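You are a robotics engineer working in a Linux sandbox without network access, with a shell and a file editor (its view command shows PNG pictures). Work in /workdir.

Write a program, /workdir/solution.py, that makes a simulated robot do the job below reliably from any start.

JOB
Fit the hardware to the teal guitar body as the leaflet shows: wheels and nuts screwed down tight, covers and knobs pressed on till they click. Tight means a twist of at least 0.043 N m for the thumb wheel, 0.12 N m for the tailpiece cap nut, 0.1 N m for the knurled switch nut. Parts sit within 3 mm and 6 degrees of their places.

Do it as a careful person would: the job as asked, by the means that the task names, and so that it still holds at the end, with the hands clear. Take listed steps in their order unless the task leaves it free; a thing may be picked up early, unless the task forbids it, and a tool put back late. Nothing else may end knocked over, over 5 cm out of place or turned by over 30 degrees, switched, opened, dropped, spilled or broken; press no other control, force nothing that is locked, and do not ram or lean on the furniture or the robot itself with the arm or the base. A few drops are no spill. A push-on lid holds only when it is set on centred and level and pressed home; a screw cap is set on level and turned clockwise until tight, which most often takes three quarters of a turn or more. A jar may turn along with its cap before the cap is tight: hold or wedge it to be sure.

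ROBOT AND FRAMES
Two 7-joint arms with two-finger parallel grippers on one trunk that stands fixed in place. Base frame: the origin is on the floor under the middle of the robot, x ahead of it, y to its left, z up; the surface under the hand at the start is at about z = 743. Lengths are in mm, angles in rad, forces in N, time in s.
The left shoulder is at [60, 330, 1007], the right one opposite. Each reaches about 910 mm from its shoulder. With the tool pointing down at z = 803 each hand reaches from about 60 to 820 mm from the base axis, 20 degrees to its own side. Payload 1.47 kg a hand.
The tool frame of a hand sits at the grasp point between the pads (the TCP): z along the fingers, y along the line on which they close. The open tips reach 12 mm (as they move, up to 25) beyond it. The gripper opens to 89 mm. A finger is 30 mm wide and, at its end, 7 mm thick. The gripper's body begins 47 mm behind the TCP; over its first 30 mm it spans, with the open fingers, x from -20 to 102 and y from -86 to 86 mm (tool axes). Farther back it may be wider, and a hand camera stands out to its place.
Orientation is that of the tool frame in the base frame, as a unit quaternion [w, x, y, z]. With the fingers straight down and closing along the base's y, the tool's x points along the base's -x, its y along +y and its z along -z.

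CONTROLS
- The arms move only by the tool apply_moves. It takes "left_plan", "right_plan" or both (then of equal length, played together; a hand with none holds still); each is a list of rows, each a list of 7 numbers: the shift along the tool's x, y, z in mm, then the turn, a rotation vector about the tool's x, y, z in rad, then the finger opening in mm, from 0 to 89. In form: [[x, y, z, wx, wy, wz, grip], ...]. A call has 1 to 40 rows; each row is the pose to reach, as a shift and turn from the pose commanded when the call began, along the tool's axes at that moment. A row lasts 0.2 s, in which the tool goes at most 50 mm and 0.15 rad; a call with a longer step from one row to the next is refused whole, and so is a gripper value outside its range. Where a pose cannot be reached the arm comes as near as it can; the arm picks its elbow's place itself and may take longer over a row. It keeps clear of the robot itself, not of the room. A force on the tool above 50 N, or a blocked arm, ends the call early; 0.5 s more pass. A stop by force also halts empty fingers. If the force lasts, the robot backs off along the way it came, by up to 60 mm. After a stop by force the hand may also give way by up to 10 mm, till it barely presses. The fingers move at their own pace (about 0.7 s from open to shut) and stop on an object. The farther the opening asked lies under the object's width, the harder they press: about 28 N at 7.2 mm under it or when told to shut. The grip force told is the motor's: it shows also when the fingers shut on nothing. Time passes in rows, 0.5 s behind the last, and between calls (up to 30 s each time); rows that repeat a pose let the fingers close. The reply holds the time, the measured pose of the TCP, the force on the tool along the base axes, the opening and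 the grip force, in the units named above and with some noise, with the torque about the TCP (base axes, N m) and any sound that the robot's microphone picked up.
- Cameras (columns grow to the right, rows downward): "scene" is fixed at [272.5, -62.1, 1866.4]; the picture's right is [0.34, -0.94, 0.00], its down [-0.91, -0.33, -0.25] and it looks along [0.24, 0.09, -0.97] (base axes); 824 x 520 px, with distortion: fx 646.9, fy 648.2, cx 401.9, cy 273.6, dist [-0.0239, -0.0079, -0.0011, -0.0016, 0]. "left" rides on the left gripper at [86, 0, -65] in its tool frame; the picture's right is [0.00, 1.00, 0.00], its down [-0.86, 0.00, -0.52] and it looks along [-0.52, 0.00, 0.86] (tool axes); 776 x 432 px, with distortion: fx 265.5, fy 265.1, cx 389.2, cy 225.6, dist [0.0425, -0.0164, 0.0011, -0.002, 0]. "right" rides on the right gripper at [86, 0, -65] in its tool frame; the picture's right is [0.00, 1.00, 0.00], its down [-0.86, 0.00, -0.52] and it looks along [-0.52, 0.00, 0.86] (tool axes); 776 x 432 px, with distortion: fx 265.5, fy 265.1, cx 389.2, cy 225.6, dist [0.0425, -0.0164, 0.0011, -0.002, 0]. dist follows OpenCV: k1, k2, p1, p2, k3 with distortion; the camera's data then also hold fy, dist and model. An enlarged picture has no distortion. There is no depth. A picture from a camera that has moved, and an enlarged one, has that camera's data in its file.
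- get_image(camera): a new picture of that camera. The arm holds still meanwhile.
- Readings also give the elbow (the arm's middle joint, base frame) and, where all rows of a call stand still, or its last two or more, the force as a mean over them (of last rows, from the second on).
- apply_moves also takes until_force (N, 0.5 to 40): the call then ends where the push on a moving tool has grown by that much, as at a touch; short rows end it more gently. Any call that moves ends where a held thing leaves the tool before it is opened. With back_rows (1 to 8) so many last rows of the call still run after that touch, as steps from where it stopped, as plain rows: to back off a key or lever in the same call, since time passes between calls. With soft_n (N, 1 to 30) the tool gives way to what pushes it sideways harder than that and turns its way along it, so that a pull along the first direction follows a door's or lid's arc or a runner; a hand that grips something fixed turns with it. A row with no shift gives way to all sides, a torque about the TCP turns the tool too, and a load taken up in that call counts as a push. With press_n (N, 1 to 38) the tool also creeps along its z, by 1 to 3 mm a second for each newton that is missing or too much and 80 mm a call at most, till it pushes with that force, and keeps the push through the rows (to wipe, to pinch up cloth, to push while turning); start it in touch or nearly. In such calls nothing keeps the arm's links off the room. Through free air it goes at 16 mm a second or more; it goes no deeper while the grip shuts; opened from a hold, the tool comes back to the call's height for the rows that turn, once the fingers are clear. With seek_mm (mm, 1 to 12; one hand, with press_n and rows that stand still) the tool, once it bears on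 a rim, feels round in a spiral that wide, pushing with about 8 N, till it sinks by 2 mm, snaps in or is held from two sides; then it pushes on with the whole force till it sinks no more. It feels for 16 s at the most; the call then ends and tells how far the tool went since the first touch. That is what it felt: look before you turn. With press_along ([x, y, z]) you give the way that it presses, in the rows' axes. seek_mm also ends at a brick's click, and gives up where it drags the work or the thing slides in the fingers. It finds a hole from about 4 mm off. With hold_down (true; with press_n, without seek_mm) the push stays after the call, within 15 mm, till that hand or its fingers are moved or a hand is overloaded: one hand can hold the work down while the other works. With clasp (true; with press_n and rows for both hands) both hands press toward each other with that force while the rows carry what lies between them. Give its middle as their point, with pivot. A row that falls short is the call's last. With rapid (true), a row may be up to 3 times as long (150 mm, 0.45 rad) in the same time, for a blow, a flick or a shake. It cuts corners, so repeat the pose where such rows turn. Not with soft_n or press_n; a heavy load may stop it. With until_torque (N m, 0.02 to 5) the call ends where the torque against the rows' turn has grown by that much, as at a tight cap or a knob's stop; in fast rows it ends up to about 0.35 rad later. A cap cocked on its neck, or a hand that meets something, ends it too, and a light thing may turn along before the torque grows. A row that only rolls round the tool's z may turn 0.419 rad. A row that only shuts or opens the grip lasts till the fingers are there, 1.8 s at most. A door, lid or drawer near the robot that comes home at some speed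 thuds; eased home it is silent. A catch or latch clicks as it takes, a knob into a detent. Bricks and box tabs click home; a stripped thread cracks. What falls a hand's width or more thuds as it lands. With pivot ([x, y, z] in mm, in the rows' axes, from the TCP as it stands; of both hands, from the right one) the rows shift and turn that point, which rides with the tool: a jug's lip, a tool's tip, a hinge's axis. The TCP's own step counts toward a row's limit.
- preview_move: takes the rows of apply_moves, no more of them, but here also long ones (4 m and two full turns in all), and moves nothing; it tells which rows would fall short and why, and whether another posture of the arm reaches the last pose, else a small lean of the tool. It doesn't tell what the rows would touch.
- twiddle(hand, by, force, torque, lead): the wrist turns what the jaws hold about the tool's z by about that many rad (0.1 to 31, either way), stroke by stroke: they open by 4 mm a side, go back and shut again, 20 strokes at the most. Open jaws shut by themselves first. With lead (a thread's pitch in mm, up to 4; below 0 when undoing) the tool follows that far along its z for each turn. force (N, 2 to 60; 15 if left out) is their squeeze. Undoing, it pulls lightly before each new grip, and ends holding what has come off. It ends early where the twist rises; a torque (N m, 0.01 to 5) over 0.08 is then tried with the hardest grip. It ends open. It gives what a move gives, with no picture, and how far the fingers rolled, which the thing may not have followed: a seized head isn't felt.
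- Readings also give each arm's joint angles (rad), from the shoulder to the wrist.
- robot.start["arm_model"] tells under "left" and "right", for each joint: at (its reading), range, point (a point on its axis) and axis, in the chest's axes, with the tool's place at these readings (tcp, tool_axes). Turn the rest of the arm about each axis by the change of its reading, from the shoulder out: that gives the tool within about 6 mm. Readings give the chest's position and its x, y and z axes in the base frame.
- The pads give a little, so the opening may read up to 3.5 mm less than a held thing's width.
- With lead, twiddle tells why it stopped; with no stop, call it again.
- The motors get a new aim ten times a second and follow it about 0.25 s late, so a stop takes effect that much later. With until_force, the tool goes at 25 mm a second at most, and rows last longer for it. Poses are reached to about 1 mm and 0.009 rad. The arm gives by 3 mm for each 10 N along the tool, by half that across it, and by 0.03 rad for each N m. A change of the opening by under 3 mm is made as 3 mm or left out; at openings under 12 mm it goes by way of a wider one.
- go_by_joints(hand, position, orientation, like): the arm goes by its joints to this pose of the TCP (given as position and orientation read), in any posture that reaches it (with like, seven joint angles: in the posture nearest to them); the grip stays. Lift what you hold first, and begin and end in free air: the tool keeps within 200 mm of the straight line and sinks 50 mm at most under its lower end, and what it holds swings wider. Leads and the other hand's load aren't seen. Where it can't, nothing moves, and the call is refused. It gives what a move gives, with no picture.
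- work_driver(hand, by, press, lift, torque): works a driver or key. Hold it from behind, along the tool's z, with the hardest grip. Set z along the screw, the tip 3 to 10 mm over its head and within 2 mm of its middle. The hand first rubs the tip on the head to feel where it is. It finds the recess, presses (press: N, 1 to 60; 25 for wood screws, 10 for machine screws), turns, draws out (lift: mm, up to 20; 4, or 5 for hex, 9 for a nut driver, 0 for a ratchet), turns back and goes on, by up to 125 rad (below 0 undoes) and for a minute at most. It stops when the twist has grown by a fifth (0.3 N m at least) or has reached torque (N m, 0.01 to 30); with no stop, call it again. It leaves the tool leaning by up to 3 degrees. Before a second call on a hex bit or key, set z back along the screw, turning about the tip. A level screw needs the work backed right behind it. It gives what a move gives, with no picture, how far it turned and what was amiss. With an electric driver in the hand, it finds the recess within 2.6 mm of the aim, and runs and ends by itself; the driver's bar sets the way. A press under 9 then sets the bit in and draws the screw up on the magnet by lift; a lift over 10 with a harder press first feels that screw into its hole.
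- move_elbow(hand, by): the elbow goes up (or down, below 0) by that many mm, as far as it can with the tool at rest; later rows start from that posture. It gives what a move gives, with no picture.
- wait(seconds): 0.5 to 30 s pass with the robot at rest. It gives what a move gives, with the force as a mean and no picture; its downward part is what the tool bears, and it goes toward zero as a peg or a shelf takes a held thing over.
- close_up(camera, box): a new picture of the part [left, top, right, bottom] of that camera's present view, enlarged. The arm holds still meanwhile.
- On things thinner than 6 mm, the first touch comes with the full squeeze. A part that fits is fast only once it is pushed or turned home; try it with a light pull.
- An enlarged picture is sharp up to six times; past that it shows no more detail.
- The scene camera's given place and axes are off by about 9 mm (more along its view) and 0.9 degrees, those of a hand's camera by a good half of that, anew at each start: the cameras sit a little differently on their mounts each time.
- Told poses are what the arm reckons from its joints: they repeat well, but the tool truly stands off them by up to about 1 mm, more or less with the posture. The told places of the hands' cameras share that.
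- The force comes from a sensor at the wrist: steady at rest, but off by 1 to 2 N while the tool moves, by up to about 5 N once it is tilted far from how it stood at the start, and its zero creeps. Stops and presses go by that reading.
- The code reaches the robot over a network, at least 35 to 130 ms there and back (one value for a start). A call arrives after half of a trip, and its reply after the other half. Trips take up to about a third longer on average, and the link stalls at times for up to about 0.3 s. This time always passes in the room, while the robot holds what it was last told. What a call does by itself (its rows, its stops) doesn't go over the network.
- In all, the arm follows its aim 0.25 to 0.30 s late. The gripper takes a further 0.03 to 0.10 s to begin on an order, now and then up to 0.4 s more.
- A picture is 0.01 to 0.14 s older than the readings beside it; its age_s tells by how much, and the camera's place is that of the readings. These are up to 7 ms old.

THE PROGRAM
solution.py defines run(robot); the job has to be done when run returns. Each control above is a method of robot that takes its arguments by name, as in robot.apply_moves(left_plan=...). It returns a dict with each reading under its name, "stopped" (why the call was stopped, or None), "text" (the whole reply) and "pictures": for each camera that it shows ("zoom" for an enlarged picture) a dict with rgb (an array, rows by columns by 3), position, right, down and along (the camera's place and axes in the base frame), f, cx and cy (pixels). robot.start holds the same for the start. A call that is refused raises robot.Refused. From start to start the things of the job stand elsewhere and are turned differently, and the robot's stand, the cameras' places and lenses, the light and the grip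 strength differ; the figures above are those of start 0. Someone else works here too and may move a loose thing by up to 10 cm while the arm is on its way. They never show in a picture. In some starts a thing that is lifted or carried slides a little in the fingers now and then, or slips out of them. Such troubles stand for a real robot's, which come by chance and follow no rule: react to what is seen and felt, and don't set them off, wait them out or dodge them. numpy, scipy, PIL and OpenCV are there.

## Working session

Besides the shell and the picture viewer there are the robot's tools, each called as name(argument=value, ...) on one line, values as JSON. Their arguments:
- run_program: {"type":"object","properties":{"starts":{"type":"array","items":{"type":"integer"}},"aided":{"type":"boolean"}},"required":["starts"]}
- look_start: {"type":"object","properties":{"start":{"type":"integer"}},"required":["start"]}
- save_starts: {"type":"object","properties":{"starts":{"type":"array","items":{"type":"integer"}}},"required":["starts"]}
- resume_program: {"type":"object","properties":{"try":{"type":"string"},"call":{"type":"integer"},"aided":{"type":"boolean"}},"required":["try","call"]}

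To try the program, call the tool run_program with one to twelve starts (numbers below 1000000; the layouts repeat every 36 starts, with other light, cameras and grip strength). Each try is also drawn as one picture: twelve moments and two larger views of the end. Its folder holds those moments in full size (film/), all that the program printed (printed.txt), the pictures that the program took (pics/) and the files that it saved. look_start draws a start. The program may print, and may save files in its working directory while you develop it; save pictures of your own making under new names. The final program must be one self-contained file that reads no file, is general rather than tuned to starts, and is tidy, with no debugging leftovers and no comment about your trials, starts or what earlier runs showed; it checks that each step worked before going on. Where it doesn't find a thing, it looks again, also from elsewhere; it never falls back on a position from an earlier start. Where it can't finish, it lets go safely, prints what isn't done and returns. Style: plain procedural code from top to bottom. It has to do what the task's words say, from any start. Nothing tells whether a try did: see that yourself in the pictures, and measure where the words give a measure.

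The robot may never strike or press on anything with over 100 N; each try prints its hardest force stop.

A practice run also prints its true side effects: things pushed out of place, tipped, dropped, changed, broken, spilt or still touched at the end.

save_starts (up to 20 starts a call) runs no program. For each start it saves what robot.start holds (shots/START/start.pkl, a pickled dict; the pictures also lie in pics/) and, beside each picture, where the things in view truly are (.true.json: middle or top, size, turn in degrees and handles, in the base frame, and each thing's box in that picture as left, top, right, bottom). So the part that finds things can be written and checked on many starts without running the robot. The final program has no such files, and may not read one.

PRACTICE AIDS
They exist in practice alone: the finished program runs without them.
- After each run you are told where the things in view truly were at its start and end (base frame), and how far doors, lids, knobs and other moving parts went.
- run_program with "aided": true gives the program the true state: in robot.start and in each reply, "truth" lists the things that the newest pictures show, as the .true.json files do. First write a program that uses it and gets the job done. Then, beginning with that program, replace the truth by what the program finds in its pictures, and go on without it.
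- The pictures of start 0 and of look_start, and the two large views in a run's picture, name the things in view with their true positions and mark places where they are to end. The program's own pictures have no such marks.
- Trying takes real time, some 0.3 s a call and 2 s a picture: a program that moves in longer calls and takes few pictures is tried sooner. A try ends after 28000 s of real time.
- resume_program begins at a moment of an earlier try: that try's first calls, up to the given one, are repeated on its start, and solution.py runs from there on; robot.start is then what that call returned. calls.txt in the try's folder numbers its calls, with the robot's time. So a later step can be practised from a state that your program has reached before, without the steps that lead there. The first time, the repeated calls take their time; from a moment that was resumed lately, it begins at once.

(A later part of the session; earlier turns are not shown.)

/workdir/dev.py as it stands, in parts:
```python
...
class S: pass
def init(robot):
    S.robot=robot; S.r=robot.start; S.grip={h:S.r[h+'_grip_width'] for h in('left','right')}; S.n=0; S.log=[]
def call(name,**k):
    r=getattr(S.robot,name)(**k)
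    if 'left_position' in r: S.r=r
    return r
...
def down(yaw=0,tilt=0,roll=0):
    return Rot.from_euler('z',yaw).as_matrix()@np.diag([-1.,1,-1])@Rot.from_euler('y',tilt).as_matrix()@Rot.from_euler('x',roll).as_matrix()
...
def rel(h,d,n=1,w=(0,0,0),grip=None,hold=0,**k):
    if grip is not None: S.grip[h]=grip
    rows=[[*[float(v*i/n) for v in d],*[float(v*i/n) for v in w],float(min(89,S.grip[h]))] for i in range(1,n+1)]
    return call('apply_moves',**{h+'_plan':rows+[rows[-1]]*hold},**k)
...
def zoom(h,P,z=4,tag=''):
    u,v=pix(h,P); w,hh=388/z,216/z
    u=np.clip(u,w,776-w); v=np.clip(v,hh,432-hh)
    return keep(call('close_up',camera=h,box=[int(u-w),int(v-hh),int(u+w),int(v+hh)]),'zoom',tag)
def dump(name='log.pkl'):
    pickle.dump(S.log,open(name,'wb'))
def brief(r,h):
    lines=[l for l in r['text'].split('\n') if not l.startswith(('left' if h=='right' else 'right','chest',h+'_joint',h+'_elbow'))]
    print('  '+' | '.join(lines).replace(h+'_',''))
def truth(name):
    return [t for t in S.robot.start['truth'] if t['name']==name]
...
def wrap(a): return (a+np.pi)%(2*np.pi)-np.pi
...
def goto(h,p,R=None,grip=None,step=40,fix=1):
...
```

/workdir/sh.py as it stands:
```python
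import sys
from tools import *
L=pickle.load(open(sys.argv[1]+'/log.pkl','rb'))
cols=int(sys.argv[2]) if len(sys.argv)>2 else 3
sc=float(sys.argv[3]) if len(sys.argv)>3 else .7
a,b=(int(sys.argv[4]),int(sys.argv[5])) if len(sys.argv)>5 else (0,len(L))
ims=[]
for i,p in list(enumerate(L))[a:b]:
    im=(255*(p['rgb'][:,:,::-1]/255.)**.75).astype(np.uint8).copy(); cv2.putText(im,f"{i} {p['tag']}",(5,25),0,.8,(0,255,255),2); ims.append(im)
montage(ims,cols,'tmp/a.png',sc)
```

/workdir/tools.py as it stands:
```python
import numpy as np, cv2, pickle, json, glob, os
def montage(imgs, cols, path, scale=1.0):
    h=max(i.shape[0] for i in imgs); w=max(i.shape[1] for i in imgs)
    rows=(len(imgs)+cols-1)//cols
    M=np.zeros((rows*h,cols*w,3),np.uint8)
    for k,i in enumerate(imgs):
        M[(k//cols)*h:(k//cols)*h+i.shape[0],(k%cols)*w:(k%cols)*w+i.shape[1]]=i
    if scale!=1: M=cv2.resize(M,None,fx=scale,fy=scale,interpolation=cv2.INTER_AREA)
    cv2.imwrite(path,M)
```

View /workdir/tmp/a.png

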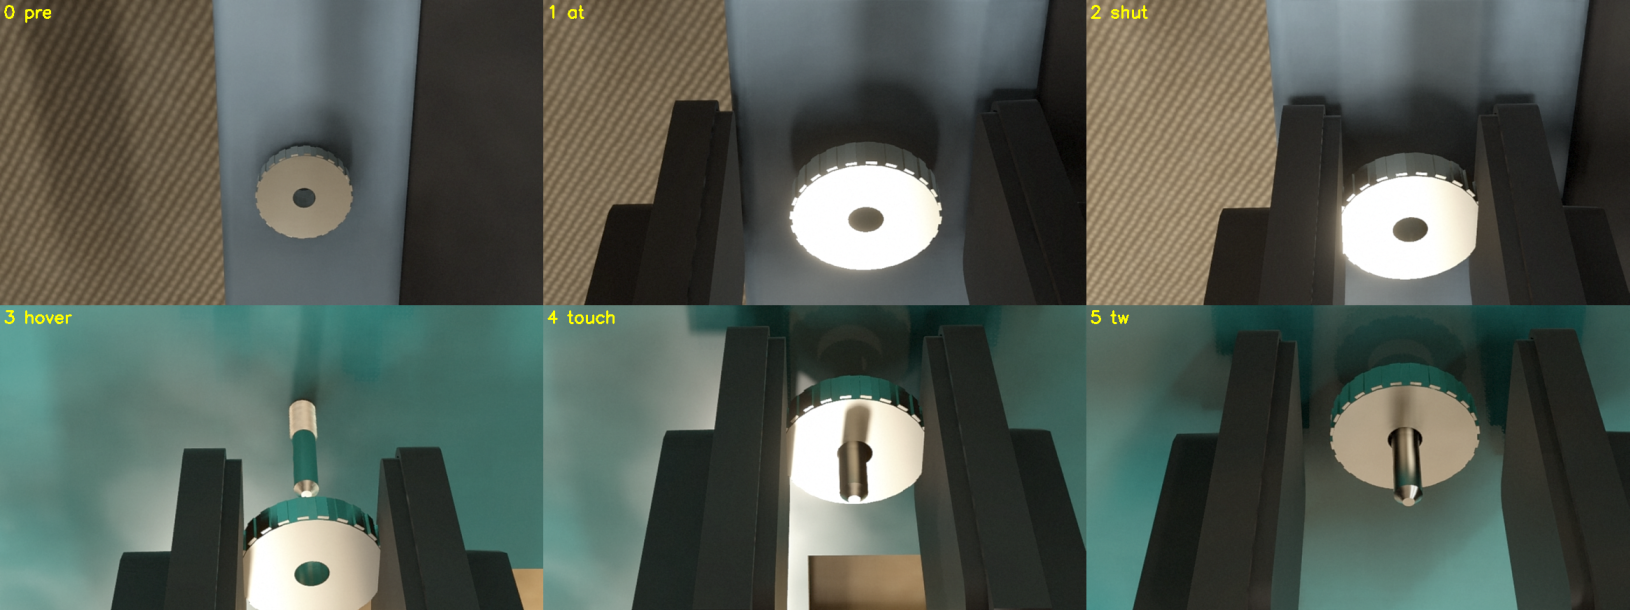

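```bash
cd /workdir && tail -5 runs/010_start0/calls.txt | cut -c1-200 && cat > e7.py <<'EOF'
def tipz(g): return 12+np.sqrt(55**2-(35.465-(88.8-g)/2)**2)-42.04
def settle(h): return call('wait',seconds=.5)
B=np.array([491.2,-70,786.])
def tr(h,name):
    r=call('get_image',camera=h)
    print('   T',[(t['centre'],t.get('yaw'),t['foot_top_z']) for t in r['truth'] if t['name']==name and t['centre'][2]>780])
def run(robot):
    init(robot)
    h='right'; Q=B+[-37,53,19]
    for k in range(4):
        r=call('twiddle',hand=h,by=3.0,force=15,torque=0.06,lead=0.7); brief(r,h); zoom(h,Q,5,'tw'); tr(h,'thumb wheel')
    dump()
EOF
cat dev.py e7.py > solution.py
```

```text
19 23.8 s close_up
20 24.8 s wait
21 63.2 s twiddle
22 63.3 s close_up
23 63.3 s get_image
```

resume_program(try="runs/010_start0", call=23, aided=true)

```text
start 0: the program ran to its end; ended at 138 s after 12 calls; force stops 0; side effects: none; picture: runs/011_start0/film.png
truly, at the start (base frame, mm): saddle bridge middle [675.0, 356.0, 746.0], turned -106.0 degrees; tailpiece middle [629.0, 266.0, 746.0], turned -143.0 degrees; switch ring middle [543.0, 283.0, 756.0], turned -97.0 degrees; soapbar pickup middle [354.0, -321.0, 751.0], turned -94.0 degrees; soapbar pickup middle [491.0, -335.0, 751.0], turned -102.0 degrees; knurled switch nut middle [537.0, 233.0, 756.0], turned -97.0 degrees; soapbar cover middle [556.0, 380.0, 747.0], turned -77.0 degrees; thumb wheel middle [697.0, 200.0, 743.0], turned 56.0 degrees; tailpiece cap nut middle [391.0, 240.0, 747.0], turned 170.0 degrees; soapbar cover middle [678.0, -356.0, 747.0], turned -79.0 degrees; thumb wheel middle [297.0, -65.0, 743.0], turned -63.0 degrees; tailpiece cap nut middle [759.0, 183.0, 747.0], turned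 177.0 degrees; gold knob middle [434.0, 370.0, 747.0], turned 65.0 degrees; black knob middle [383.0, 291.0, 747.0], turned -74.0 degrees; gold knob middle [333.0, 271.0, 747.0], turned -149.0 degrees; black knob middle [322.0, 335.0, 747.0], turned 23.0 degrees
truly, at the end (base frame, mm): saddle bridge middle [675.0, 356.0, 746.0], turned -106.0 degrees; tailpiece middle [629.0, 266.0, 746.0], turned -143.0 degrees; switch ring middle [543.0, 283.0, 756.0], turned -97.0 degrees; soapbar pickup middle [354.0, -321.0, 751.0], turned -94.0 degrees; soapbar pickup middle [491.0, -335.0, 751.0], turned -102.0 degrees; knurled switch nut middle [537.0, 233.0, 756.0], turned -97.0 degrees; soapbar cover middle [556.0, 380.0, 747.0], turned -77.0 degrees; thumb wheel middle [697.0, 200.0, 743.0], turned 56.0 degrees; tailpiece cap nut middle [391.0, 240.0, 747.0], turned 170.0 degrees; soapbar cover middle [678.0, -356.0, 747.0], turned -79.0 degrees; thumb wheel middle [453.0, -18.0, 789.0], turned 11.0 degrees; tailpiece cap nut middle [759.0, 183.0, 747.0], turned 177.0 degrees; gold knob middle [434.0, 370.0, 747.0], turned 65.0 degrees; black knob middle [383.0, 291.0, 747.0], turned -74.0 degrees; gold knob middle [333.0, 271.0, 747.0], turned -149.0 degrees; black knob middle [322.0, 335.0, 747.0], turned 23.0 degrees
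  time: 79.2 | position: [453.8, -16.5, 814.6] | orientation: [-0.004, -0.573, 0.82, 0.001] | wrist_force: [-0.2, 0.0, -0.2] | mean force: [-0.06, -0.11, -0.16] | wrist_torque: [0.0, -0.03, 0.0] | grip_width: 27.8 | finger_force: 0.0 | fingers rolled: 3.002 | strokes: 3
   T [([453.0, -17.0, 790.0], 152.0, [787.0, 794.0])]
  time: 100.9 | position: [453.8, -17.5, 814.3] | orientation: [-0.006, -0.629, 0.778, 0.002] | wrist_force: [0.3, -0.2, 0.5] | mean force: [0.22, -0.11, 0.42] | wrist_torque: [0.04, 0.05, 0.0] | grip_width: 28.9 | finger_force: 0.0 | fingers rolled: 3.002 | strokes: 3
   T [([453.0, -18.0, 790.0], -20.0, [787.0, 794.0])]
  time: 123.0 | position: [454.0, -17.4, 813.8] | orientation: [-0.007, -0.68, 0.733, 0.006] | wrist_force: [0.0, 0.0, -0.1] | mean force: [0.24, -0.02, -0.05] | wrist_torque: [-0.01, 0.0, 0.0] | grip_width: 28.9 | finger_force: 0.2 | fingers rolled: 3.002 | strokes: 3
   T [([453.0, -18.0, 790.0], 169.0, [786.0, 793.0])]
  time: 138.3 | position: [454.4, -16.5, 813.4] | orientation: [-0.009, -0.291, 0.957, 0.003] | wrist_force: [-0.2, -0.2, 0.1] | mean force: [-0.27, -0.17, 0.23] | wrist_torque: [0.03, -0.02, -0.01] | grip_width: 28.9 | finger_force: 0.1 | fingers rolled: 3.002 | strokes: 2
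   T [([453.0, -18.0, 789.0], 11.0, [786.0, 793.0])]
```

```bash
cd /workdir && tail -2 runs/011_start0/calls.txt | cut -c1-200 && cat > e7.py <<'EOF'
def tipz(g): return 12+np.sqrt(55**2-(35.465-(88.8-g)/2)**2)-42.04
def settle(h): return call('wait',seconds=.5)
B=np.array([491.2,-70,786.])
def tr(h,name):
    r=call('get_image',camera=h)
    print('   T',[(t['centre'],t.get('yaw'),t['foot_top_z']) for t in r['truth'] if t['name']==name and t['centre'][2]>780])
def run(robot):
    init(robot)
    h='right'; Q=B+[-37,53,19]
    for k in range(3):
        goto(h,[454,-17,813],down(-1.57)); settle(h); zoom(h,Q,5,'tw')
        r=call('twiddle',hand=h,by=5.0,force=15,torque=0.06,lead=0.7); brief(r,h); tr(h,'thumb wheel')
    dump()
EOF
cat dev.py e7.py > solution.py
```

```text
34 138.4 s close_up
35 138.4 s get_image
```

resume_program(try="runs/011_start0", call=35, aided=true)

```text
start 0: the program ran to its end; ended at 199 s after 19 calls; force stops 0; side effects: none; picture: runs/012_start0/film.png
truly, at the start (base frame, mm): saddle bridge middle [675.0, 356.0, 746.0], turned -106.0 degrees; tailpiece middle [629.0, 266.0, 746.0], turned -143.0 degrees; switch ring middle [543.0, 283.0, 756.0], turned -97.0 degrees; soapbar pickup middle [354.0, -321.0, 751.0], turned -94.0 degrees; soapbar pickup middle [491.0, -335.0, 751.0], turned -102.0 degrees; knurled switch nut middle [537.0, 233.0, 756.0], turned -97.0 degrees; soapbar cover middle [556.0, 380.0, 747.0], turned -77.0 degrees; thumb wheel middle [697.0, 200.0, 743.0], turned 56.0 degrees; tailpiece cap nut middle [391.0, 240.0, 747.0], turned 170.0 degrees; soapbar cover middle [678.0, -356.0, 747.0], turned -79.0 degrees; thumb wheel middle [297.0, -65.0, 743.0], turned -63.0 degrees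; tailpiece cap nut middle [759.0, 183.0, 747.0], turned 177.0 degrees; gold knob middle [434.0, 370.0, 747.0], turned 65.0 degrees; black knob middle [383.0, 291.0, 747.0], turned -74.0 degrees; gold knob middle [333.0, 271.0, 747.0], turned -149.0 degrees; black knob middle [322.0, 335.0, 747.0], turned 23.0 degrees
truly, at the end (base frame, mm): saddle bridge middle [675.0, 356.0, 746.0], turned -106.0 degrees; tailpiece middle [629.0, 266.0, 746.0], turned -143.0 degrees; switch ring middle [543.0, 283.0, 756.0], turned -97.0 degrees; soapbar pickup middle [354.0, -321.0, 751.0], turned -94.0 degrees; soapbar pickup middle [491.0, -335.0, 751.0], turned -102.0 degrees; knurled switch nut middle [537.0, 233.0, 756.0], turned -97.0 degrees; soapbar cover middle [556.0, 380.0, 747.0], turned -77.0 degrees; thumb wheel middle [697.0, 200.0, 743.0], turned 56.0 degrees; tailpiece cap nut middle [391.0, 240.0, 747.0], turned 170.0 degrees; soapbar cover middle [678.0, -356.0, 747.0], turned -79.0 degrees; thumb wheel middle [453.0, -18.0, 789.0], turned 61.0 degrees; tailpiece cap nut middle [759.0, 183.0, 747.0], turned 177.0 degrees; gold knob middle [434.0, 370.0, 747.0], turned 65.0 degrees; black knob middle [383.0, 291.0, 747.0], turned -74.0 degrees; gold knob middle [333.0, 271.0, 747.0], turned -149.0 degrees; black knob middle [322.0, 335.0, 747.0], turned 23.0 degrees
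  time: 165.7 | position: [453.3, -16.8, 812.9] | orientation: [0.0, 0.99, -0.139, -0.002] | wrist_force: [-0.4, -0.4, -0.3] | mean force: [-0.21, -0.6, -0.19] | wrist_torque: [0.06, -0.05, 0.0] | grip_width: 28.9 | finger_force: 0.1 | fingers rolled: 4.992 | strokes: 3
   T [([453.0, -18.0, 789.0], 96.0, [785.0, 792.0])]
  time: 184.7 | position: [453.7, -17.2, 812.6] | orientation: [-0.001, 0.659, 0.752, 0.001] | wrist_force: [0.1, -0.2, -0.3] | mean force: [0.03, -0.1, -0.16] | wrist_torque: [0.03, 0.01, 0.0] | grip_width: 28.5 | finger_force: 0.1 | fingers rolled: 0.82 | strokes: 2 | stopped: the twist at the wrist rose to the torque asked for
   T [([453.0, -18.0, 789.0], 63.0, [785.0, 792.0])]
  time: 198.9 | position: [453.5, -17.1, 812.1] | orientation: [0.002, 0.74, 0.672, -0.004] | wrist_force: [0.1, -0.1, 0.0] | mean force: [-0.1, -0.13, -0.12] | wrist_torque: [0.02, 0.02, 0.0] | grip_width: 27.8 | finger_force: 0.0 | fingers rolled: 0.017 | strokes: 2 | stopped: the twist at the wrist rose to the torque asked for
   T [([453.0, -18.0, 789.0], 61.0, [785.0, 792.0])]
```

```bash
cd /workdir && tail -1 runs/012_start0/calls.txt | cut -c1-200 && cat > e7.py <<'EOF'
def tipz(g): return 12+np.sqrt(55**2-(35.465-(88.8-g)/2)**2)-42.04
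def settle(h): return call('wait',seconds=.5)
B=np.array([491.2,-70,786.])
def tr(h,name):
    r=call('get_image',camera=h)
    print('   T',[(t['centre'],t.get('yaw'),t['foot_top_z']) for t in r['truth'] if t['name']==name and t['centre'][2]>780])
def run(robot):
    init(robot)
    h='right'; Q=B+[-37,53,19]
    for tq in (.075,.1,.13,.16,.2,.26,.35,.5):
        goto(h,[454,-17,812.6],down(-1.57),grip=29)
        r=call('twiddle',hand=h,by=2.0,force=20,torque=tq,lead=0.7); print(tq,r['text'][r['text'].find('fingers rolled'):].replace('\n',' | '),r.get('sound'), [k for k in r if k not in S.robot.start]); tr(h,'thumb wheel')
    dump()
EOF
cat dev.py e7.py > solution.py
```

```text
54 198.9 s get_image
```

resume_program(try="runs/012_start0", call=54, aided=true)

```text
start 0: the program ran to its end; ended at 303 s after 32 calls; force stops 0; side effects: none; picture: runs/013_start0/film.png
truly, at the start (base frame, mm): saddle bridge middle [675.0, 356.0, 746.0], turned -106.0 degrees; tailpiece middle [629.0, 266.0, 746.0], turned -143.0 degrees; switch ring middle [543.0, 283.0, 756.0], turned -97.0 degrees; soapbar pickup middle [354.0, -321.0, 751.0], turned -94.0 degrees; soapbar pickup middle [491.0, -335.0, 751.0], turned -102.0 degrees; knurled switch nut middle [537.0, 233.0, 756.0], turned -97.0 degrees; soapbar cover middle [556.0, 380.0, 747.0], turned -77.0 degrees; thumb wheel middle [697.0, 200.0, 743.0], turned 56.0 degrees; tailpiece cap nut middle [391.0, 240.0, 747.0], turned 170.0 degrees; soapbar cover middle [678.0, -356.0, 747.0], turned -79.0 degrees; thumb wheel middle [297.0, -65.0, 743.0], turned -63.0 degrees; tailpiece cap nut middle [759.0, 183.0, 747.0], turned 177.0 degrees; gold knob middle [434.0, 370.0, 747.0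], turned 65.0 degrees; black knob middle [383.0, 291.0, 747.0], turned -74.0 degrees; gold knob middle [333.0, 271.0, 747.0], turned -149.0 degrees; black knob middle [322.0, 335.0, 747.0], turned 23.0 degrees
truly, at the end (base frame, mm): saddle bridge middle [675.0, 356.0, 746.0], turned -106.0 degrees; tailpiece middle [629.0, 266.0, 746.0], turned -143.0 degrees; switch ring middle [543.0, 283.0, 756.0], turned -97.0 degrees; soapbar pickup middle [354.0, -321.0, 751.0], turned -94.0 degrees; soapbar pickup middle [491.0, -335.0, 751.0], turned -102.0 degrees; knurled switch nut middle [537.0, 233.0, 756.0], turned -97.0 degrees; soapbar cover middle [556.0, 380.0, 747.0], turned -77.0 degrees; thumb wheel middle [697.0, 200.0, 743.0], turned 56.0 degrees; tailpiece cap nut middle [391.0, 240.0, 747.0], turned 170.0 degrees; soapbar cover middle [678.0, -356.0, 747.0], turned -79.0 degrees; thumb wheel middle [453.0, -18.0, 789.0], turned 52.0 degrees; tailpiece cap nut middle [759.0, 183.0, 747.0], turned 177.0 degrees; gold knob middle [434.0, 370.0, 747.0], turned 65.0 degrees; black knob middle [383.0, 291.0, 747.0], turned -74.0 degrees; gold knob middle [333.0, 271.0, 747.0], turned -149.0 degrees; black knob middle [322.0, 335.0, 747.0], turned 23.0 degrees
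0.075 fingers rolled: 0.017 | strokes: 2 | stopped: the twist at the wrist rose to the torque asked for None ['left_mean force', 'right_mean force', 'fingers rolled', 'strokes']
   T [([453.0, -18.0, 789.0], 55.0, [785.0, 792.0])]
0.1 fingers rolled: 0.192 | strokes: 2 | stopped: the twist at the wrist rose to the torque asked for None ['left_mean force', 'right_mean force', 'fingers rolled', 'strokes']
   T [([453.0, -18.0, 789.0], 53.0, [785.0, 792.0])]
0.13 fingers rolled: 0.192 | strokes: 2 | stopped: the twist at the wrist rose to the torque asked for None ['left_mean force', 'right_mean force', 'fingers rolled', 'strokes']
   T [([453.0, -18.0, 789.0], 53.0, [785.0, 792.0])]
0.16 fingers rolled: 0.192 | strokes: 2 | stopped: the twist at the wrist rose to the torque asked for None ['left_mean force', 'right_mean force', 'fingers rolled', 'strokes']
   T [([453.0, -18.0, 789.0], 52.0, [785.0, 792.0])]
0.2 fingers rolled: 0.192 | strokes: 2 | stopped: the twist at the wrist rose to the torque asked for None ['left_mean force', 'right_mean force', 'fingers rolled', 'strokes']
   T [([453.0, -18.0, 789.0], 52.0, [785.0, 792.0])]
0.26 fingers rolled: 2.007 | strokes: 2 None ['left_mean force', 'right_mean force', 'fingers rolled', 'strokes']
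   T [([453.0, -18.0, 789.0], 52.0, [785.0, 792.0])]
0.35 fingers rolled: 2.007 | strokes: 2 None ['left_mean force', 'right_mean force', 'fingers rolled', 'strokes']
   T [([453.0, -18.0, 789.0], 52.0, [785.0, 792.0])]
0.5 fingers rolled: 2.007 | strokes: 2 None ['left_mean force', 'right_mean force', 'fingers rolled', 'strokes']
   T [([453.0, -18.0, 789.0], 52.0, [785.0, 792.0])]
```

```bash
cd /workdir
cat > e8.py <<'EOF'
def tipz(g): return 12+np.sqrt(55**2-(35.465-(88.8-g)/2)**2)-42.04
def settle(h): return call('wait',seconds=.5)
B=np.array([491.2,-70,786.])
def tr(h,name):
    r=call('get_image',camera=h)
    print('   T',[(t['centre'],t.get('yaw'),t['tilt'],t['foot_top_z']) for t in r['truth'] if t['name']==name and t['centre'][2]>770])
def b(r,h): print('  ',r[h+'_position'],r[h+'_wrist_force'],r[h+'_grip_width'],r[h+'_finger_force'],'|'.join(l for l in r['text'].split('\n') if not l.startswith(('left','right','chest','time'))))
def run(robot):
    init(robot)
    goto('left',[350,400,1000],down(-0.8))
    h='right'
    for name,top,deep in (('soapbar pickup',762,7),('soapbar cover',754,7)):
        t=min(truth(name),key=lambda t:t['centre'][1]); P=np.array(t['centre'],float); print(t)
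        R=down(wrap(np.radians(t['yaw']+90)+np.pi))
        goto(h,P+[0,0,100],R,grip=50)
        goto(h,[P[0],P[1],top-deep+tipz(33)],R,step=15); settle(h); zoom(h,P,2,'at')
        r=rel(h,[0,0,0],1,grip=25); b(r,h); zoom(h,P,2,'shut')
        goto(h,P+[0,0,120],R,step=15,fix=0)
        R=down(-np.pi)
        goto(h,B+[0,0,120],R)
        goto(h,B+[0,0,tipz(33)+22+4-deep],R); settle(h); zoom(h,B,2,'hover')
        r=rel(h,[0,0,25],25,until_force=3); b(r,h); zoom(h,B,2,'touch'); tr(h,name)
        r=rel(h,[0,0,0],5,press_n=10,seek_mm=3); b(r,h); zoom(h,B,2,'seek'); tr(h,name)
        if 'cover' in name:
            r=rel(h,[0,0,0],10,press_n=25); b(r,h); zoom(h,B,2,'press'); tr(h,name)
        r=rel(h,[0,0,0],1,grip=45); rel(h,[0,0,-40],4); zoom(h,B,2,'open'); tr(h,name)
    r=rel(h,[0,0,0],1,grip=15); r=rel(h,[0,0,45],30,until_force=3); b(r,h)
    r=rel(h,[0,0,0],15,press_n=35); b(r,h); tr(h,name); rel(h,[0,0,-40],4); zoom(h,B,2,'open'); tr(h,name)
    dump()
EOF
cat dev.py e8.py > solution.py
```

```text
(no output)
```

run_program(starts=[0], aided=true)

```text
start 0: the program ran to its end; ended at 76 s after 63 calls; force stops 0; side effects: none; picture: runs/014_start0/film.png
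truly, at the start (base frame, mm): saddle bridge middle [675.0, 356.0, 746.0], turned -106.0 degrees; tailpiece middle [629.0, 266.0, 746.0], turned -143.0 degrees; switch ring middle [543.0, 283.0, 756.0], turned -97.0 degrees; soapbar pickup middle [354.0, -321.0, 751.0], turned -94.0 degrees; soapbar pickup middle [491.0, -335.0, 751.0], turned -102.0 degrees; knurled switch nut middle [537.0, 233.0, 756.0], turned -97.0 degrees; soapbar cover middle [556.0, 380.0, 747.0], turned -77.0 degrees; thumb wheel middle [697.0, 200.0, 743.0], turned 56.0 degrees; tailpiece cap nut middle [391.0, 240.0, 747.0], turned 170.0 degrees; soapbar cover middle [678.0, -356.0, 747.0], turned -79.0 degrees; thumb wheel middle [297.0, -65.0, 743.0], turned -63.0 degrees; tailpiece cap nut middle [759.0, 183.0, 747.0], turned 177.0 degrees; gold knob middle [434.0, 370.0, 747.0], turned 65.0 degrees; black knob middle [383.0, 291.0, 747.0], turned -74.0 degrees; gold knob middle [333.0, 271.0, 747.0], turned -149.0 degrees; black knob middle [322.0, 335.0, 747.0], turned 23.0 degrees
truly, at the end (base frame, mm): saddle bridge middle [675.0, 356.0, 746.0], turned -106.0 degrees; tailpiece middle [629.0, 266.0, 746.0], turned -143.0 degrees; switch ring middle [543.0, 283.0, 756.0], turned -97.0 degrees; soapbar pickup middle [354.0, -321.0, 751.0], turned -94.0 degrees; soapbar pickup middle [490.0, -70.0, 786.0], turned -90.0 degrees; knurled switch nut middle [537.0, 233.0, 756.0], turned -97.0 degrees; soapbar cover middle [556.0, 380.0, 747.0], turned -77.0 degrees; thumb wheel middle [697.0, 200.0, 743.0], turned 56.0 degrees; tailpiece cap nut middle [391.0, 240.0, 747.0], turned 170.0 degrees; soapbar cover middle [490.0, -70.0, 793.0], turned -90.0 degrees; thumb wheel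 middle [297.0, -65.0, 743.0], turned -63.0 degrees; tailpiece cap nut middle [759.0, 183.0, 747.0], turned 177.0 degrees; gold knob middle [434.0, 370.0, 747.0], turned 65.0 degrees; black knob middle [383.0, 291.0, 747.0], turned -74.0 degrees; gold knob middle [333.0, 271.0, 747.0], turned -149.0 degrees; black knob middle [322.0, 335.0, 747.0], turned 23.0 degrees
{'name': 'soapbar pickup', 'centre': [491.0, -335.0, 751.0], 'size': [35.0, 85.0, 22.0], 'yaw': -102.0, 'tilt': 0, 'foot_top_z': [740.0, 762.0]}
   [490.9, -335.3, 779.1] [0.1, 0.2, 0.4] 28.9 16.8 
   [491.9, -69.7, 824.0] [-0.1, -0.3, 0.2] 28.9 16.9 stopped in row 8 (right hand): the force on the tool changed by as much as was asked; the commanded pose now lies on the row's line, as far along as the tool got
   T [([492.0, -70.0, 796.0], -90.0, 0, [785.0, 807.0])]
   [491.0, -69.7, 818.5] [-1.0, -0.9, 0.8] 28.9 16.9 the right tool went since the first touch: [-0.4, 0.3, -5.0]|stopped in row 5 (right hand): it sank and bears again, or is held from two sides; the commanded pose is now the measured one
   T [([493.0, -70.0, 791.0], -91.0, 7, [775.0, 807.0])]
   T [([493.0, -70.0, 791.0], -91.0, 7, [775.0, 807.0])]
{'name': 'soapbar cover', 'centre': [678.0, -356.0, 747.0], 'size': [35.0, 86.0, 14.0], 'yaw': -79.0, 'tilt': 0, 'foot_top_z': [740.0, 754.0]}
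SHORT right [ 678. -356.  847.] [ 678.  -357.   845.8]
  time: 33.9 | position: [678.0, -357.0, 845.8] | orientation: [0.0, 0.996, 0.094, 0.0] | wrist_force: [0.1, 0.4, -0.2] | wrist_torque: [-0.07, 0.01, 0.0] | grip_width: 49.6 | finger_force: 0.1 | right joints allow a turn about the tool's z of: [3.665, -3.142]
   [677.9, -356.1, 770.5] [-0.1, -0.5, 0.1] 35.1 25.8 
   [491.1, -70.2, 825.9] [-0.3, -0.2, 0.5] 35.1 26.9 stopped in row 6 (right hand): the force on the tool changed by as much as was asked; the commanded pose now lies on the row's line, as far along as the tool got
   T [([492.0, -71.0, 802.0], -90.0, 0, [795.0, 810.0])]
   [487.3, -70.4, 818.9] [1.1, -0.3, 0.0] 34.8 26.4 the right tool went since the first touch: [-4.3, -0.9, -6.5]|stopped in row 5 (right hand): it sank and bears again, or is held from two sides; the commanded pose is now the measured one
   T [([489.0, -71.0, 796.0], -90.0, 5, [785.0, 807.0])]
   [489.2, -69.2, 814.5] [-8.2, -3.6, 24.5] 34.8 26.8 heard: snap
   T [([491.0, -69.0, 793.0], -90.0, 0, [785.0, 800.0])]
   T [([490.0, -70.0, 793.0], -90.0, 0, [786.0, 800.0])]
   [486.8, -70.1, 826.5] [0.3, 0.1, 0.5] 15.2 0.1 stopped in row 12 (right hand): the force on the tool changed by as much as was asked; the commanded pose now lies on the row's line, as far along as the tool got
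   [488.6, -68.3, 825.5] [-11.1, -6.9, 34.5] 13.7 3.2 
   T [([491.0, -69.0, 793.0], -90.0, 0, [785.0, 800.0])]
   T [([490.0, -70.0, 793.0], -90.0, 0, [786.0, 800.0])]
```

```bash
cd /workdir; python3 sh.py runs/014_start0 4 .6
```

```text
(no output)
```

View /workdir/tmp/a.png

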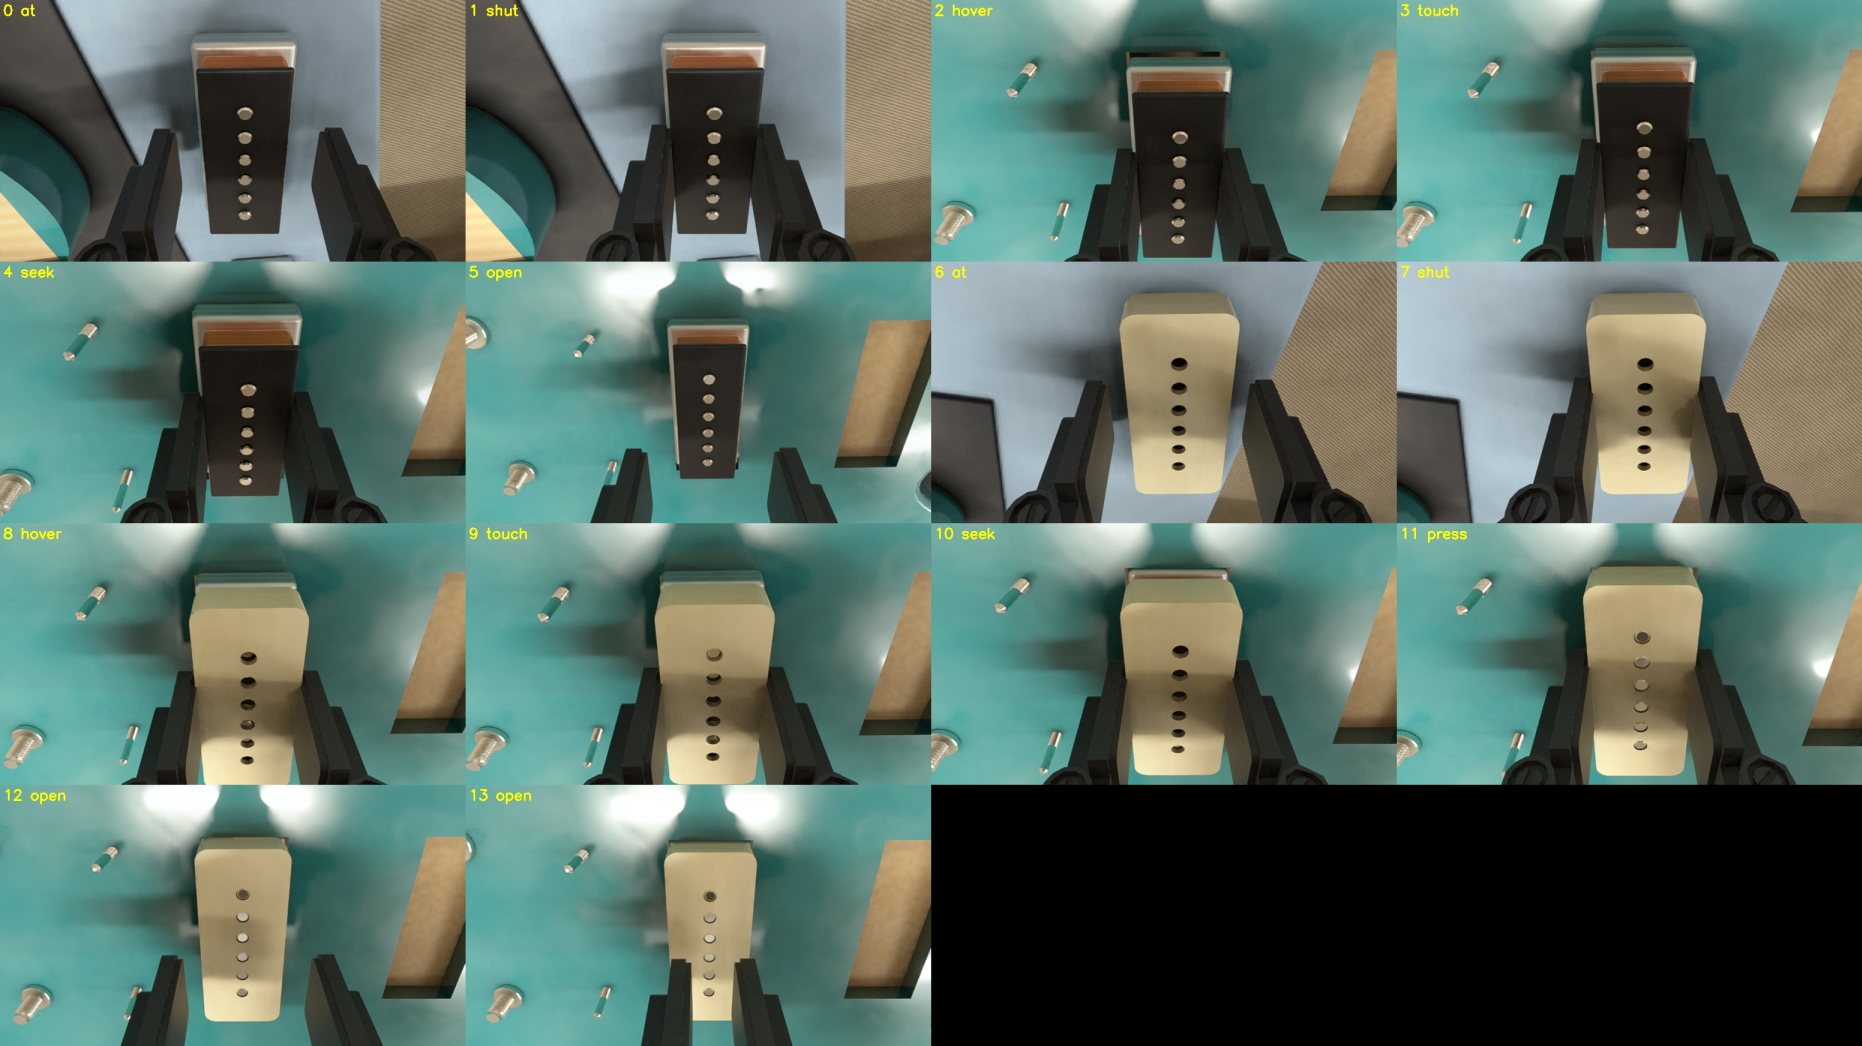

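```bash
cd /workdir
python3 -c "
from tools import *
ims=[cv2.imread(glob.glob(f'shots/{s}/pics/*scene.png')[0]) for s in range(20)]
montage(ims,5,'tmp/a.png',0.47)
for s in range(20):
    r=pickle.load(open(f'shots/{s}/start.pkl','rb')); print(s,r['left_position'],r['left_orientation'],r['right_position'],r['right_orientation'],r['chest position'],r['left_elbow'],r['right_elbow'])
"
```

```text
0 [419.8, 329.9, 1031.1] [0.001, 0.0, 1.0, 0.0] [381.8, -88.5, 1079.4] [0.002, 0.0, 1.0, 0.001] [-0.1, 0.1, 1007.0] [10.9, 207.2, 1273.1] [46.9, -353.8, 1302.9]
1 [403.2, 227.4, 1035.4] [0.0, 0.0, 1.0, 0.0] [442.9, -136.6, 1034.5] [0.0, 0.001, 1.0, 0.0] [-0.0, -0.0, 1007.0] [-1.0, 364.9, 1296.2] [73.9, -350.1, 1304.0]
2 [427.5, 176.7, 1060.7] [0.0, 0.0, 1.0, 0.0] [410.3, -213.7, 1038.8] [0.001, 0.0, 1.0, -0.001] [0.1, 0.1, 1007.0] [42.0, 361.0, 1302.9] [72.0, -473.0, 1268.1]
3 [477.8, 264.5, 1000.2] [-0.001, 0.0, 1.0, 0.0] [430.8, -169.4, 1046.5] [0.002, -0.003, 1.0, -0.002] [0.0, -0.1, 1007.0] [67.1, 360.9, 1303.0] [90.9, -429.0, 1286.1]
4 [392.9, 245.3, 1068.8] [0.0, 0.0, 1.0, 0.0] [447.0, -121.5, 1039.9] [0.001, 0.001, 1.0, 0.0] [0.0, 0.0, 1007.0] [-17.1, 364.7, 1293.0] [75.2, -330.9, 1304.0]
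5 [474.0, 341.4, 1000.9] [0.0, 0.001, 1.0, 0.0] [439.6, -144.4, 1050.3] [0.0, 0.001, 1.0, 0.0] [-0.1, -0.1, 1006.9] [63.1, 237.0, 1289.9] [93.0, -394.1, 1296.0]
6 [369.0, 131.2, 1087.8] [0.0, 0.0, 1.0, 0.0] [406.1, -220.5, 1056.0] [0.0, -0.002, 1.0, -0.001] [-0.0, 0.0, 1007.1] [18.9, 373.0, 1299.0] [67.1, -476.0, 1266.1]
7 [441.7, 300.7, 1052.1] [0.0, 0.0, 1.0, 0.0] [384.9, -72.8, 1085.0] [0.0, 0.001, 1.0, -0.001] [0.1, 0.1, 1007.1] [31.0, 418.9, 1290.1] [49.8, -337.0, 1304.0]
8 [483.9, 226.9, 994.9] [0.0, 0.0, 1.0, 0.0] [430.3, -169.8, 1050.4] [0.001, -0.003, 1.0, -0.003] [0.0, -0.0, 1007.1] [77.2, 338.0, 1303.9] [91.9, -428.0, 1286.0]
9 [377.0, 268.1, 1102.8] [-0.001, 0.003, 1.0, 0.001] [387.8, -56.0, 1100.9] [-0.001, 0.0, 1.0, 0.0] [-0.0, -0.0, 1006.9] [-0.0, 447.9, 1272.8] [59.9, -326.3, 1305.0]
10 [448.0, 316.7, 1042.3] [0.0, 0.0, 1.0, 0.0] [447.8, -118.0, 1041.0] [0.0, 0.001, 1.0, 0.0] [-0.0, 0.0, 1007.0] [30.1, 226.9, 1284.7] [76.9, -330.0, 1303.9]
11 [431.5, 167.3, 1072.6] [0.0, 0.0, 1.0, 0.0] [443.6, -132.4, 1042.6] [0.0, 0.0, 1.0, 0.0] [-0.1, 0.0, 1007.0] [56.0, 369.2, 1302.0] [76.0, -349.1, 1304.0]
12 [416.5, 202.2, 1063.3] [0.0, 0.0, 1.0, 0.0] [439.7, -143.4, 1010.3] [0.0, 0.0, 1.0, 0.0] [0.1, 0.2, 1007.1] [18.1, 356.0, 1301.0] [94.0, -390.0, 1295.8]
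13 [384.8, 256.4, 1086.1] [-0.001, 0.003, 1.0, 0.002] [495.4, -81.6, 1087.0] [0.0, 0.0, 1.0, 0.0] [-0.0, -0.1, 1006.9] [3.0, 435.9, 1279.0] [130.0, -298.9, 1295.0]
14 [406.5, 221.5, 1043.4] [0.0, 0.0, 1.0, 0.0] [378.5, -99.5, 1099.8] [0.001, 0.0, 1.0, 0.002] [-0.2, 0.0, 1007.2] [24.9, 413.1, 1291.1] [43.0, -360.9, 1303.0]
15 [411.2, 212.8, 1026.6] [0.0, 0.0, 1.0, 0.0] [385.4, -69.8, 1093.1] [0.0, 0.0, 1.0, 0.0] [-0.1, 0.2, 1007.0] [68.0, 467.1, 1271.0] [52.9, -335.0, 1305.1]
16 [345.1, 185.4, 1103.9] [0.0, 0.0, 1.0, -0.001] [487.1, -84.9, 1034.8] [0.0, 0.0, 1.0, 0.0] [-0.1, 0.1, 1006.8] [-2.9, 422.2, 1282.9] [117.9, -299.9, 1296.8]
17 [413.7, 207.5, 1039.2] [0.0, 0.0, 1.0, 0.0] [451.8, -100.3, 1026.8] [0.0, 0.001, 1.0, 0.001] [0.2, -0.0, 1006.9] [33.0, 401.0, 1295.0] [84.0, -315.9, 1303.1]
18 [355.0, 165.9, 1090.9] [0.001, 0.0, 1.0, 0.0] [432.9, -164.5, 1072.8] [0.001, 0.001, 1.0, 0.0] [0.1, -0.1, 1007.0] [28.1, 434.0, 1284.1] [91.8, -420.0, 1288.8]
19 [433.9, 160.9, 999.3] [0.0, 0.0, 1.0, 0.0] [444.1, -130.5, 1052.9] [0.0, -0.001, 1.0, 0.0] [0.0, 0.1, 1007.0] [56.1, 348.8, 1303.9] [76.1, -347.0, 1303.9]
```

View /workdir/tmp/a.png

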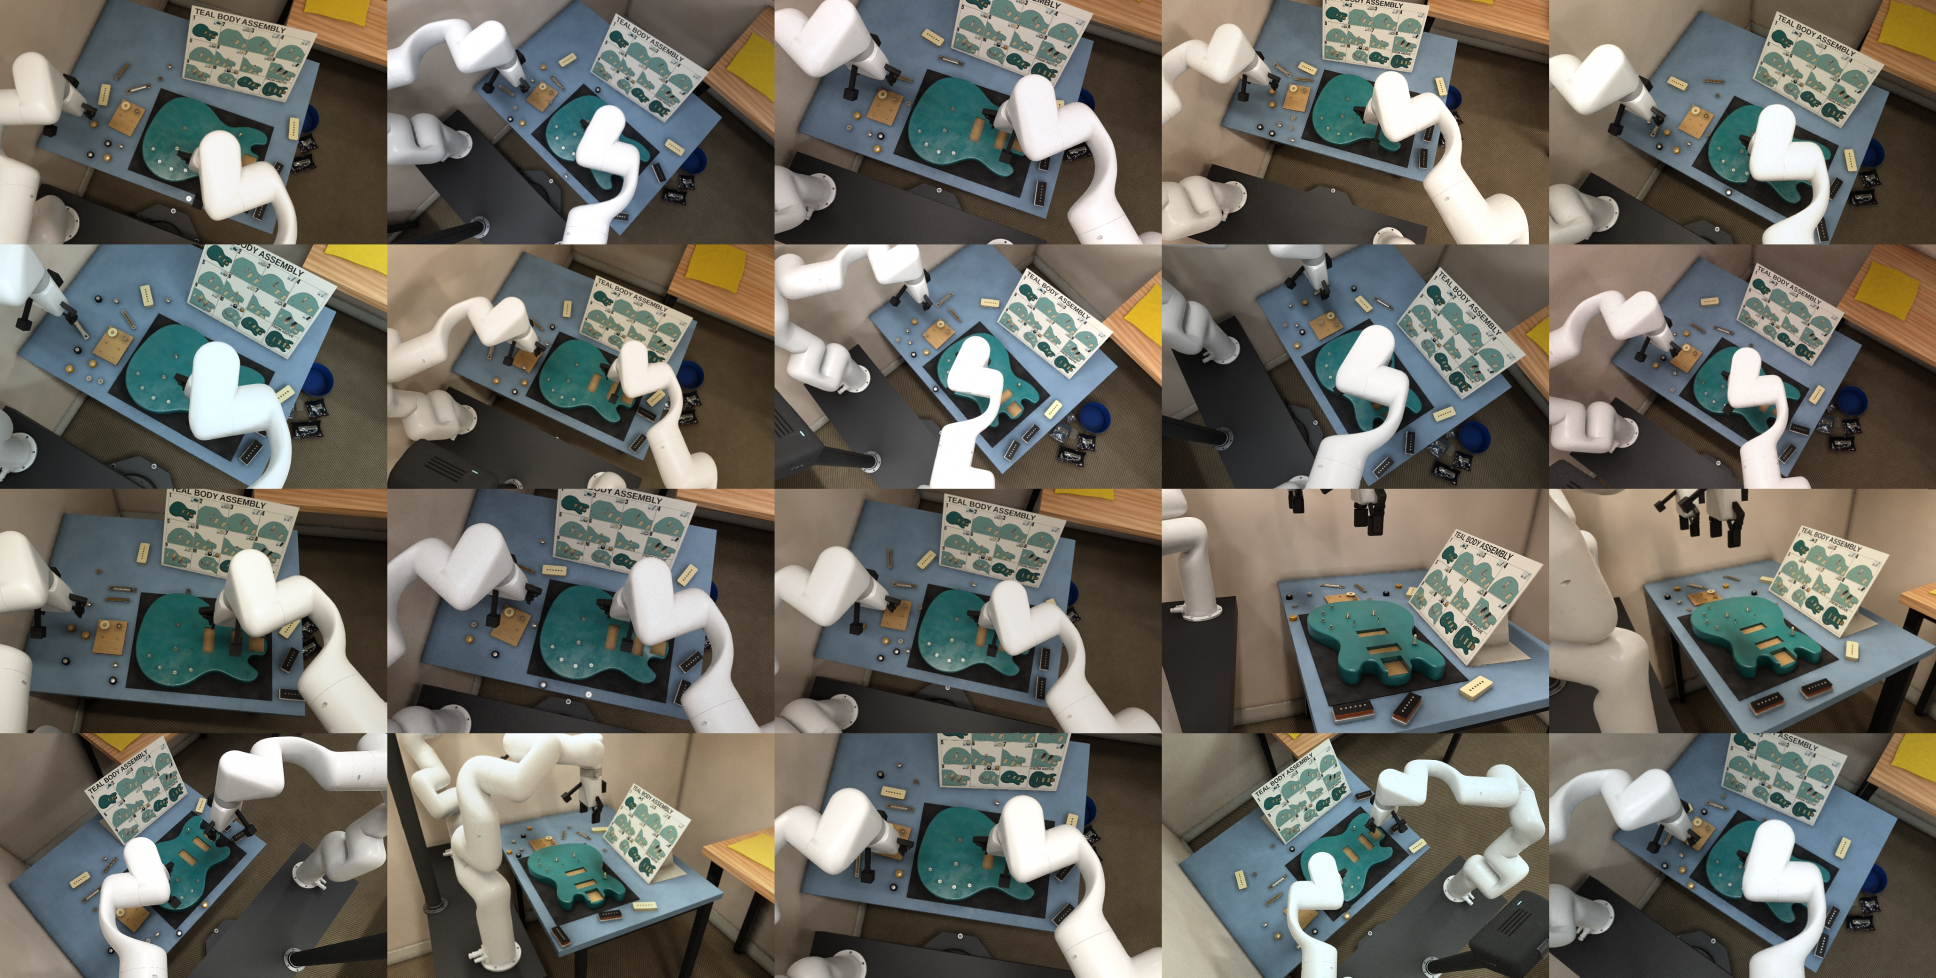

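```bash
cd /workdir && python3 -c "
from tools import *
ims=[cv2.imread(glob.glob(f'shots/{s}/pics/*{h}.png')[0]) for s in (0,3,5,8,13,19) for h in ('left','right')]
montage(ims,4,'tmp/a.png',0.6)
"
```

```text
(no output)
```

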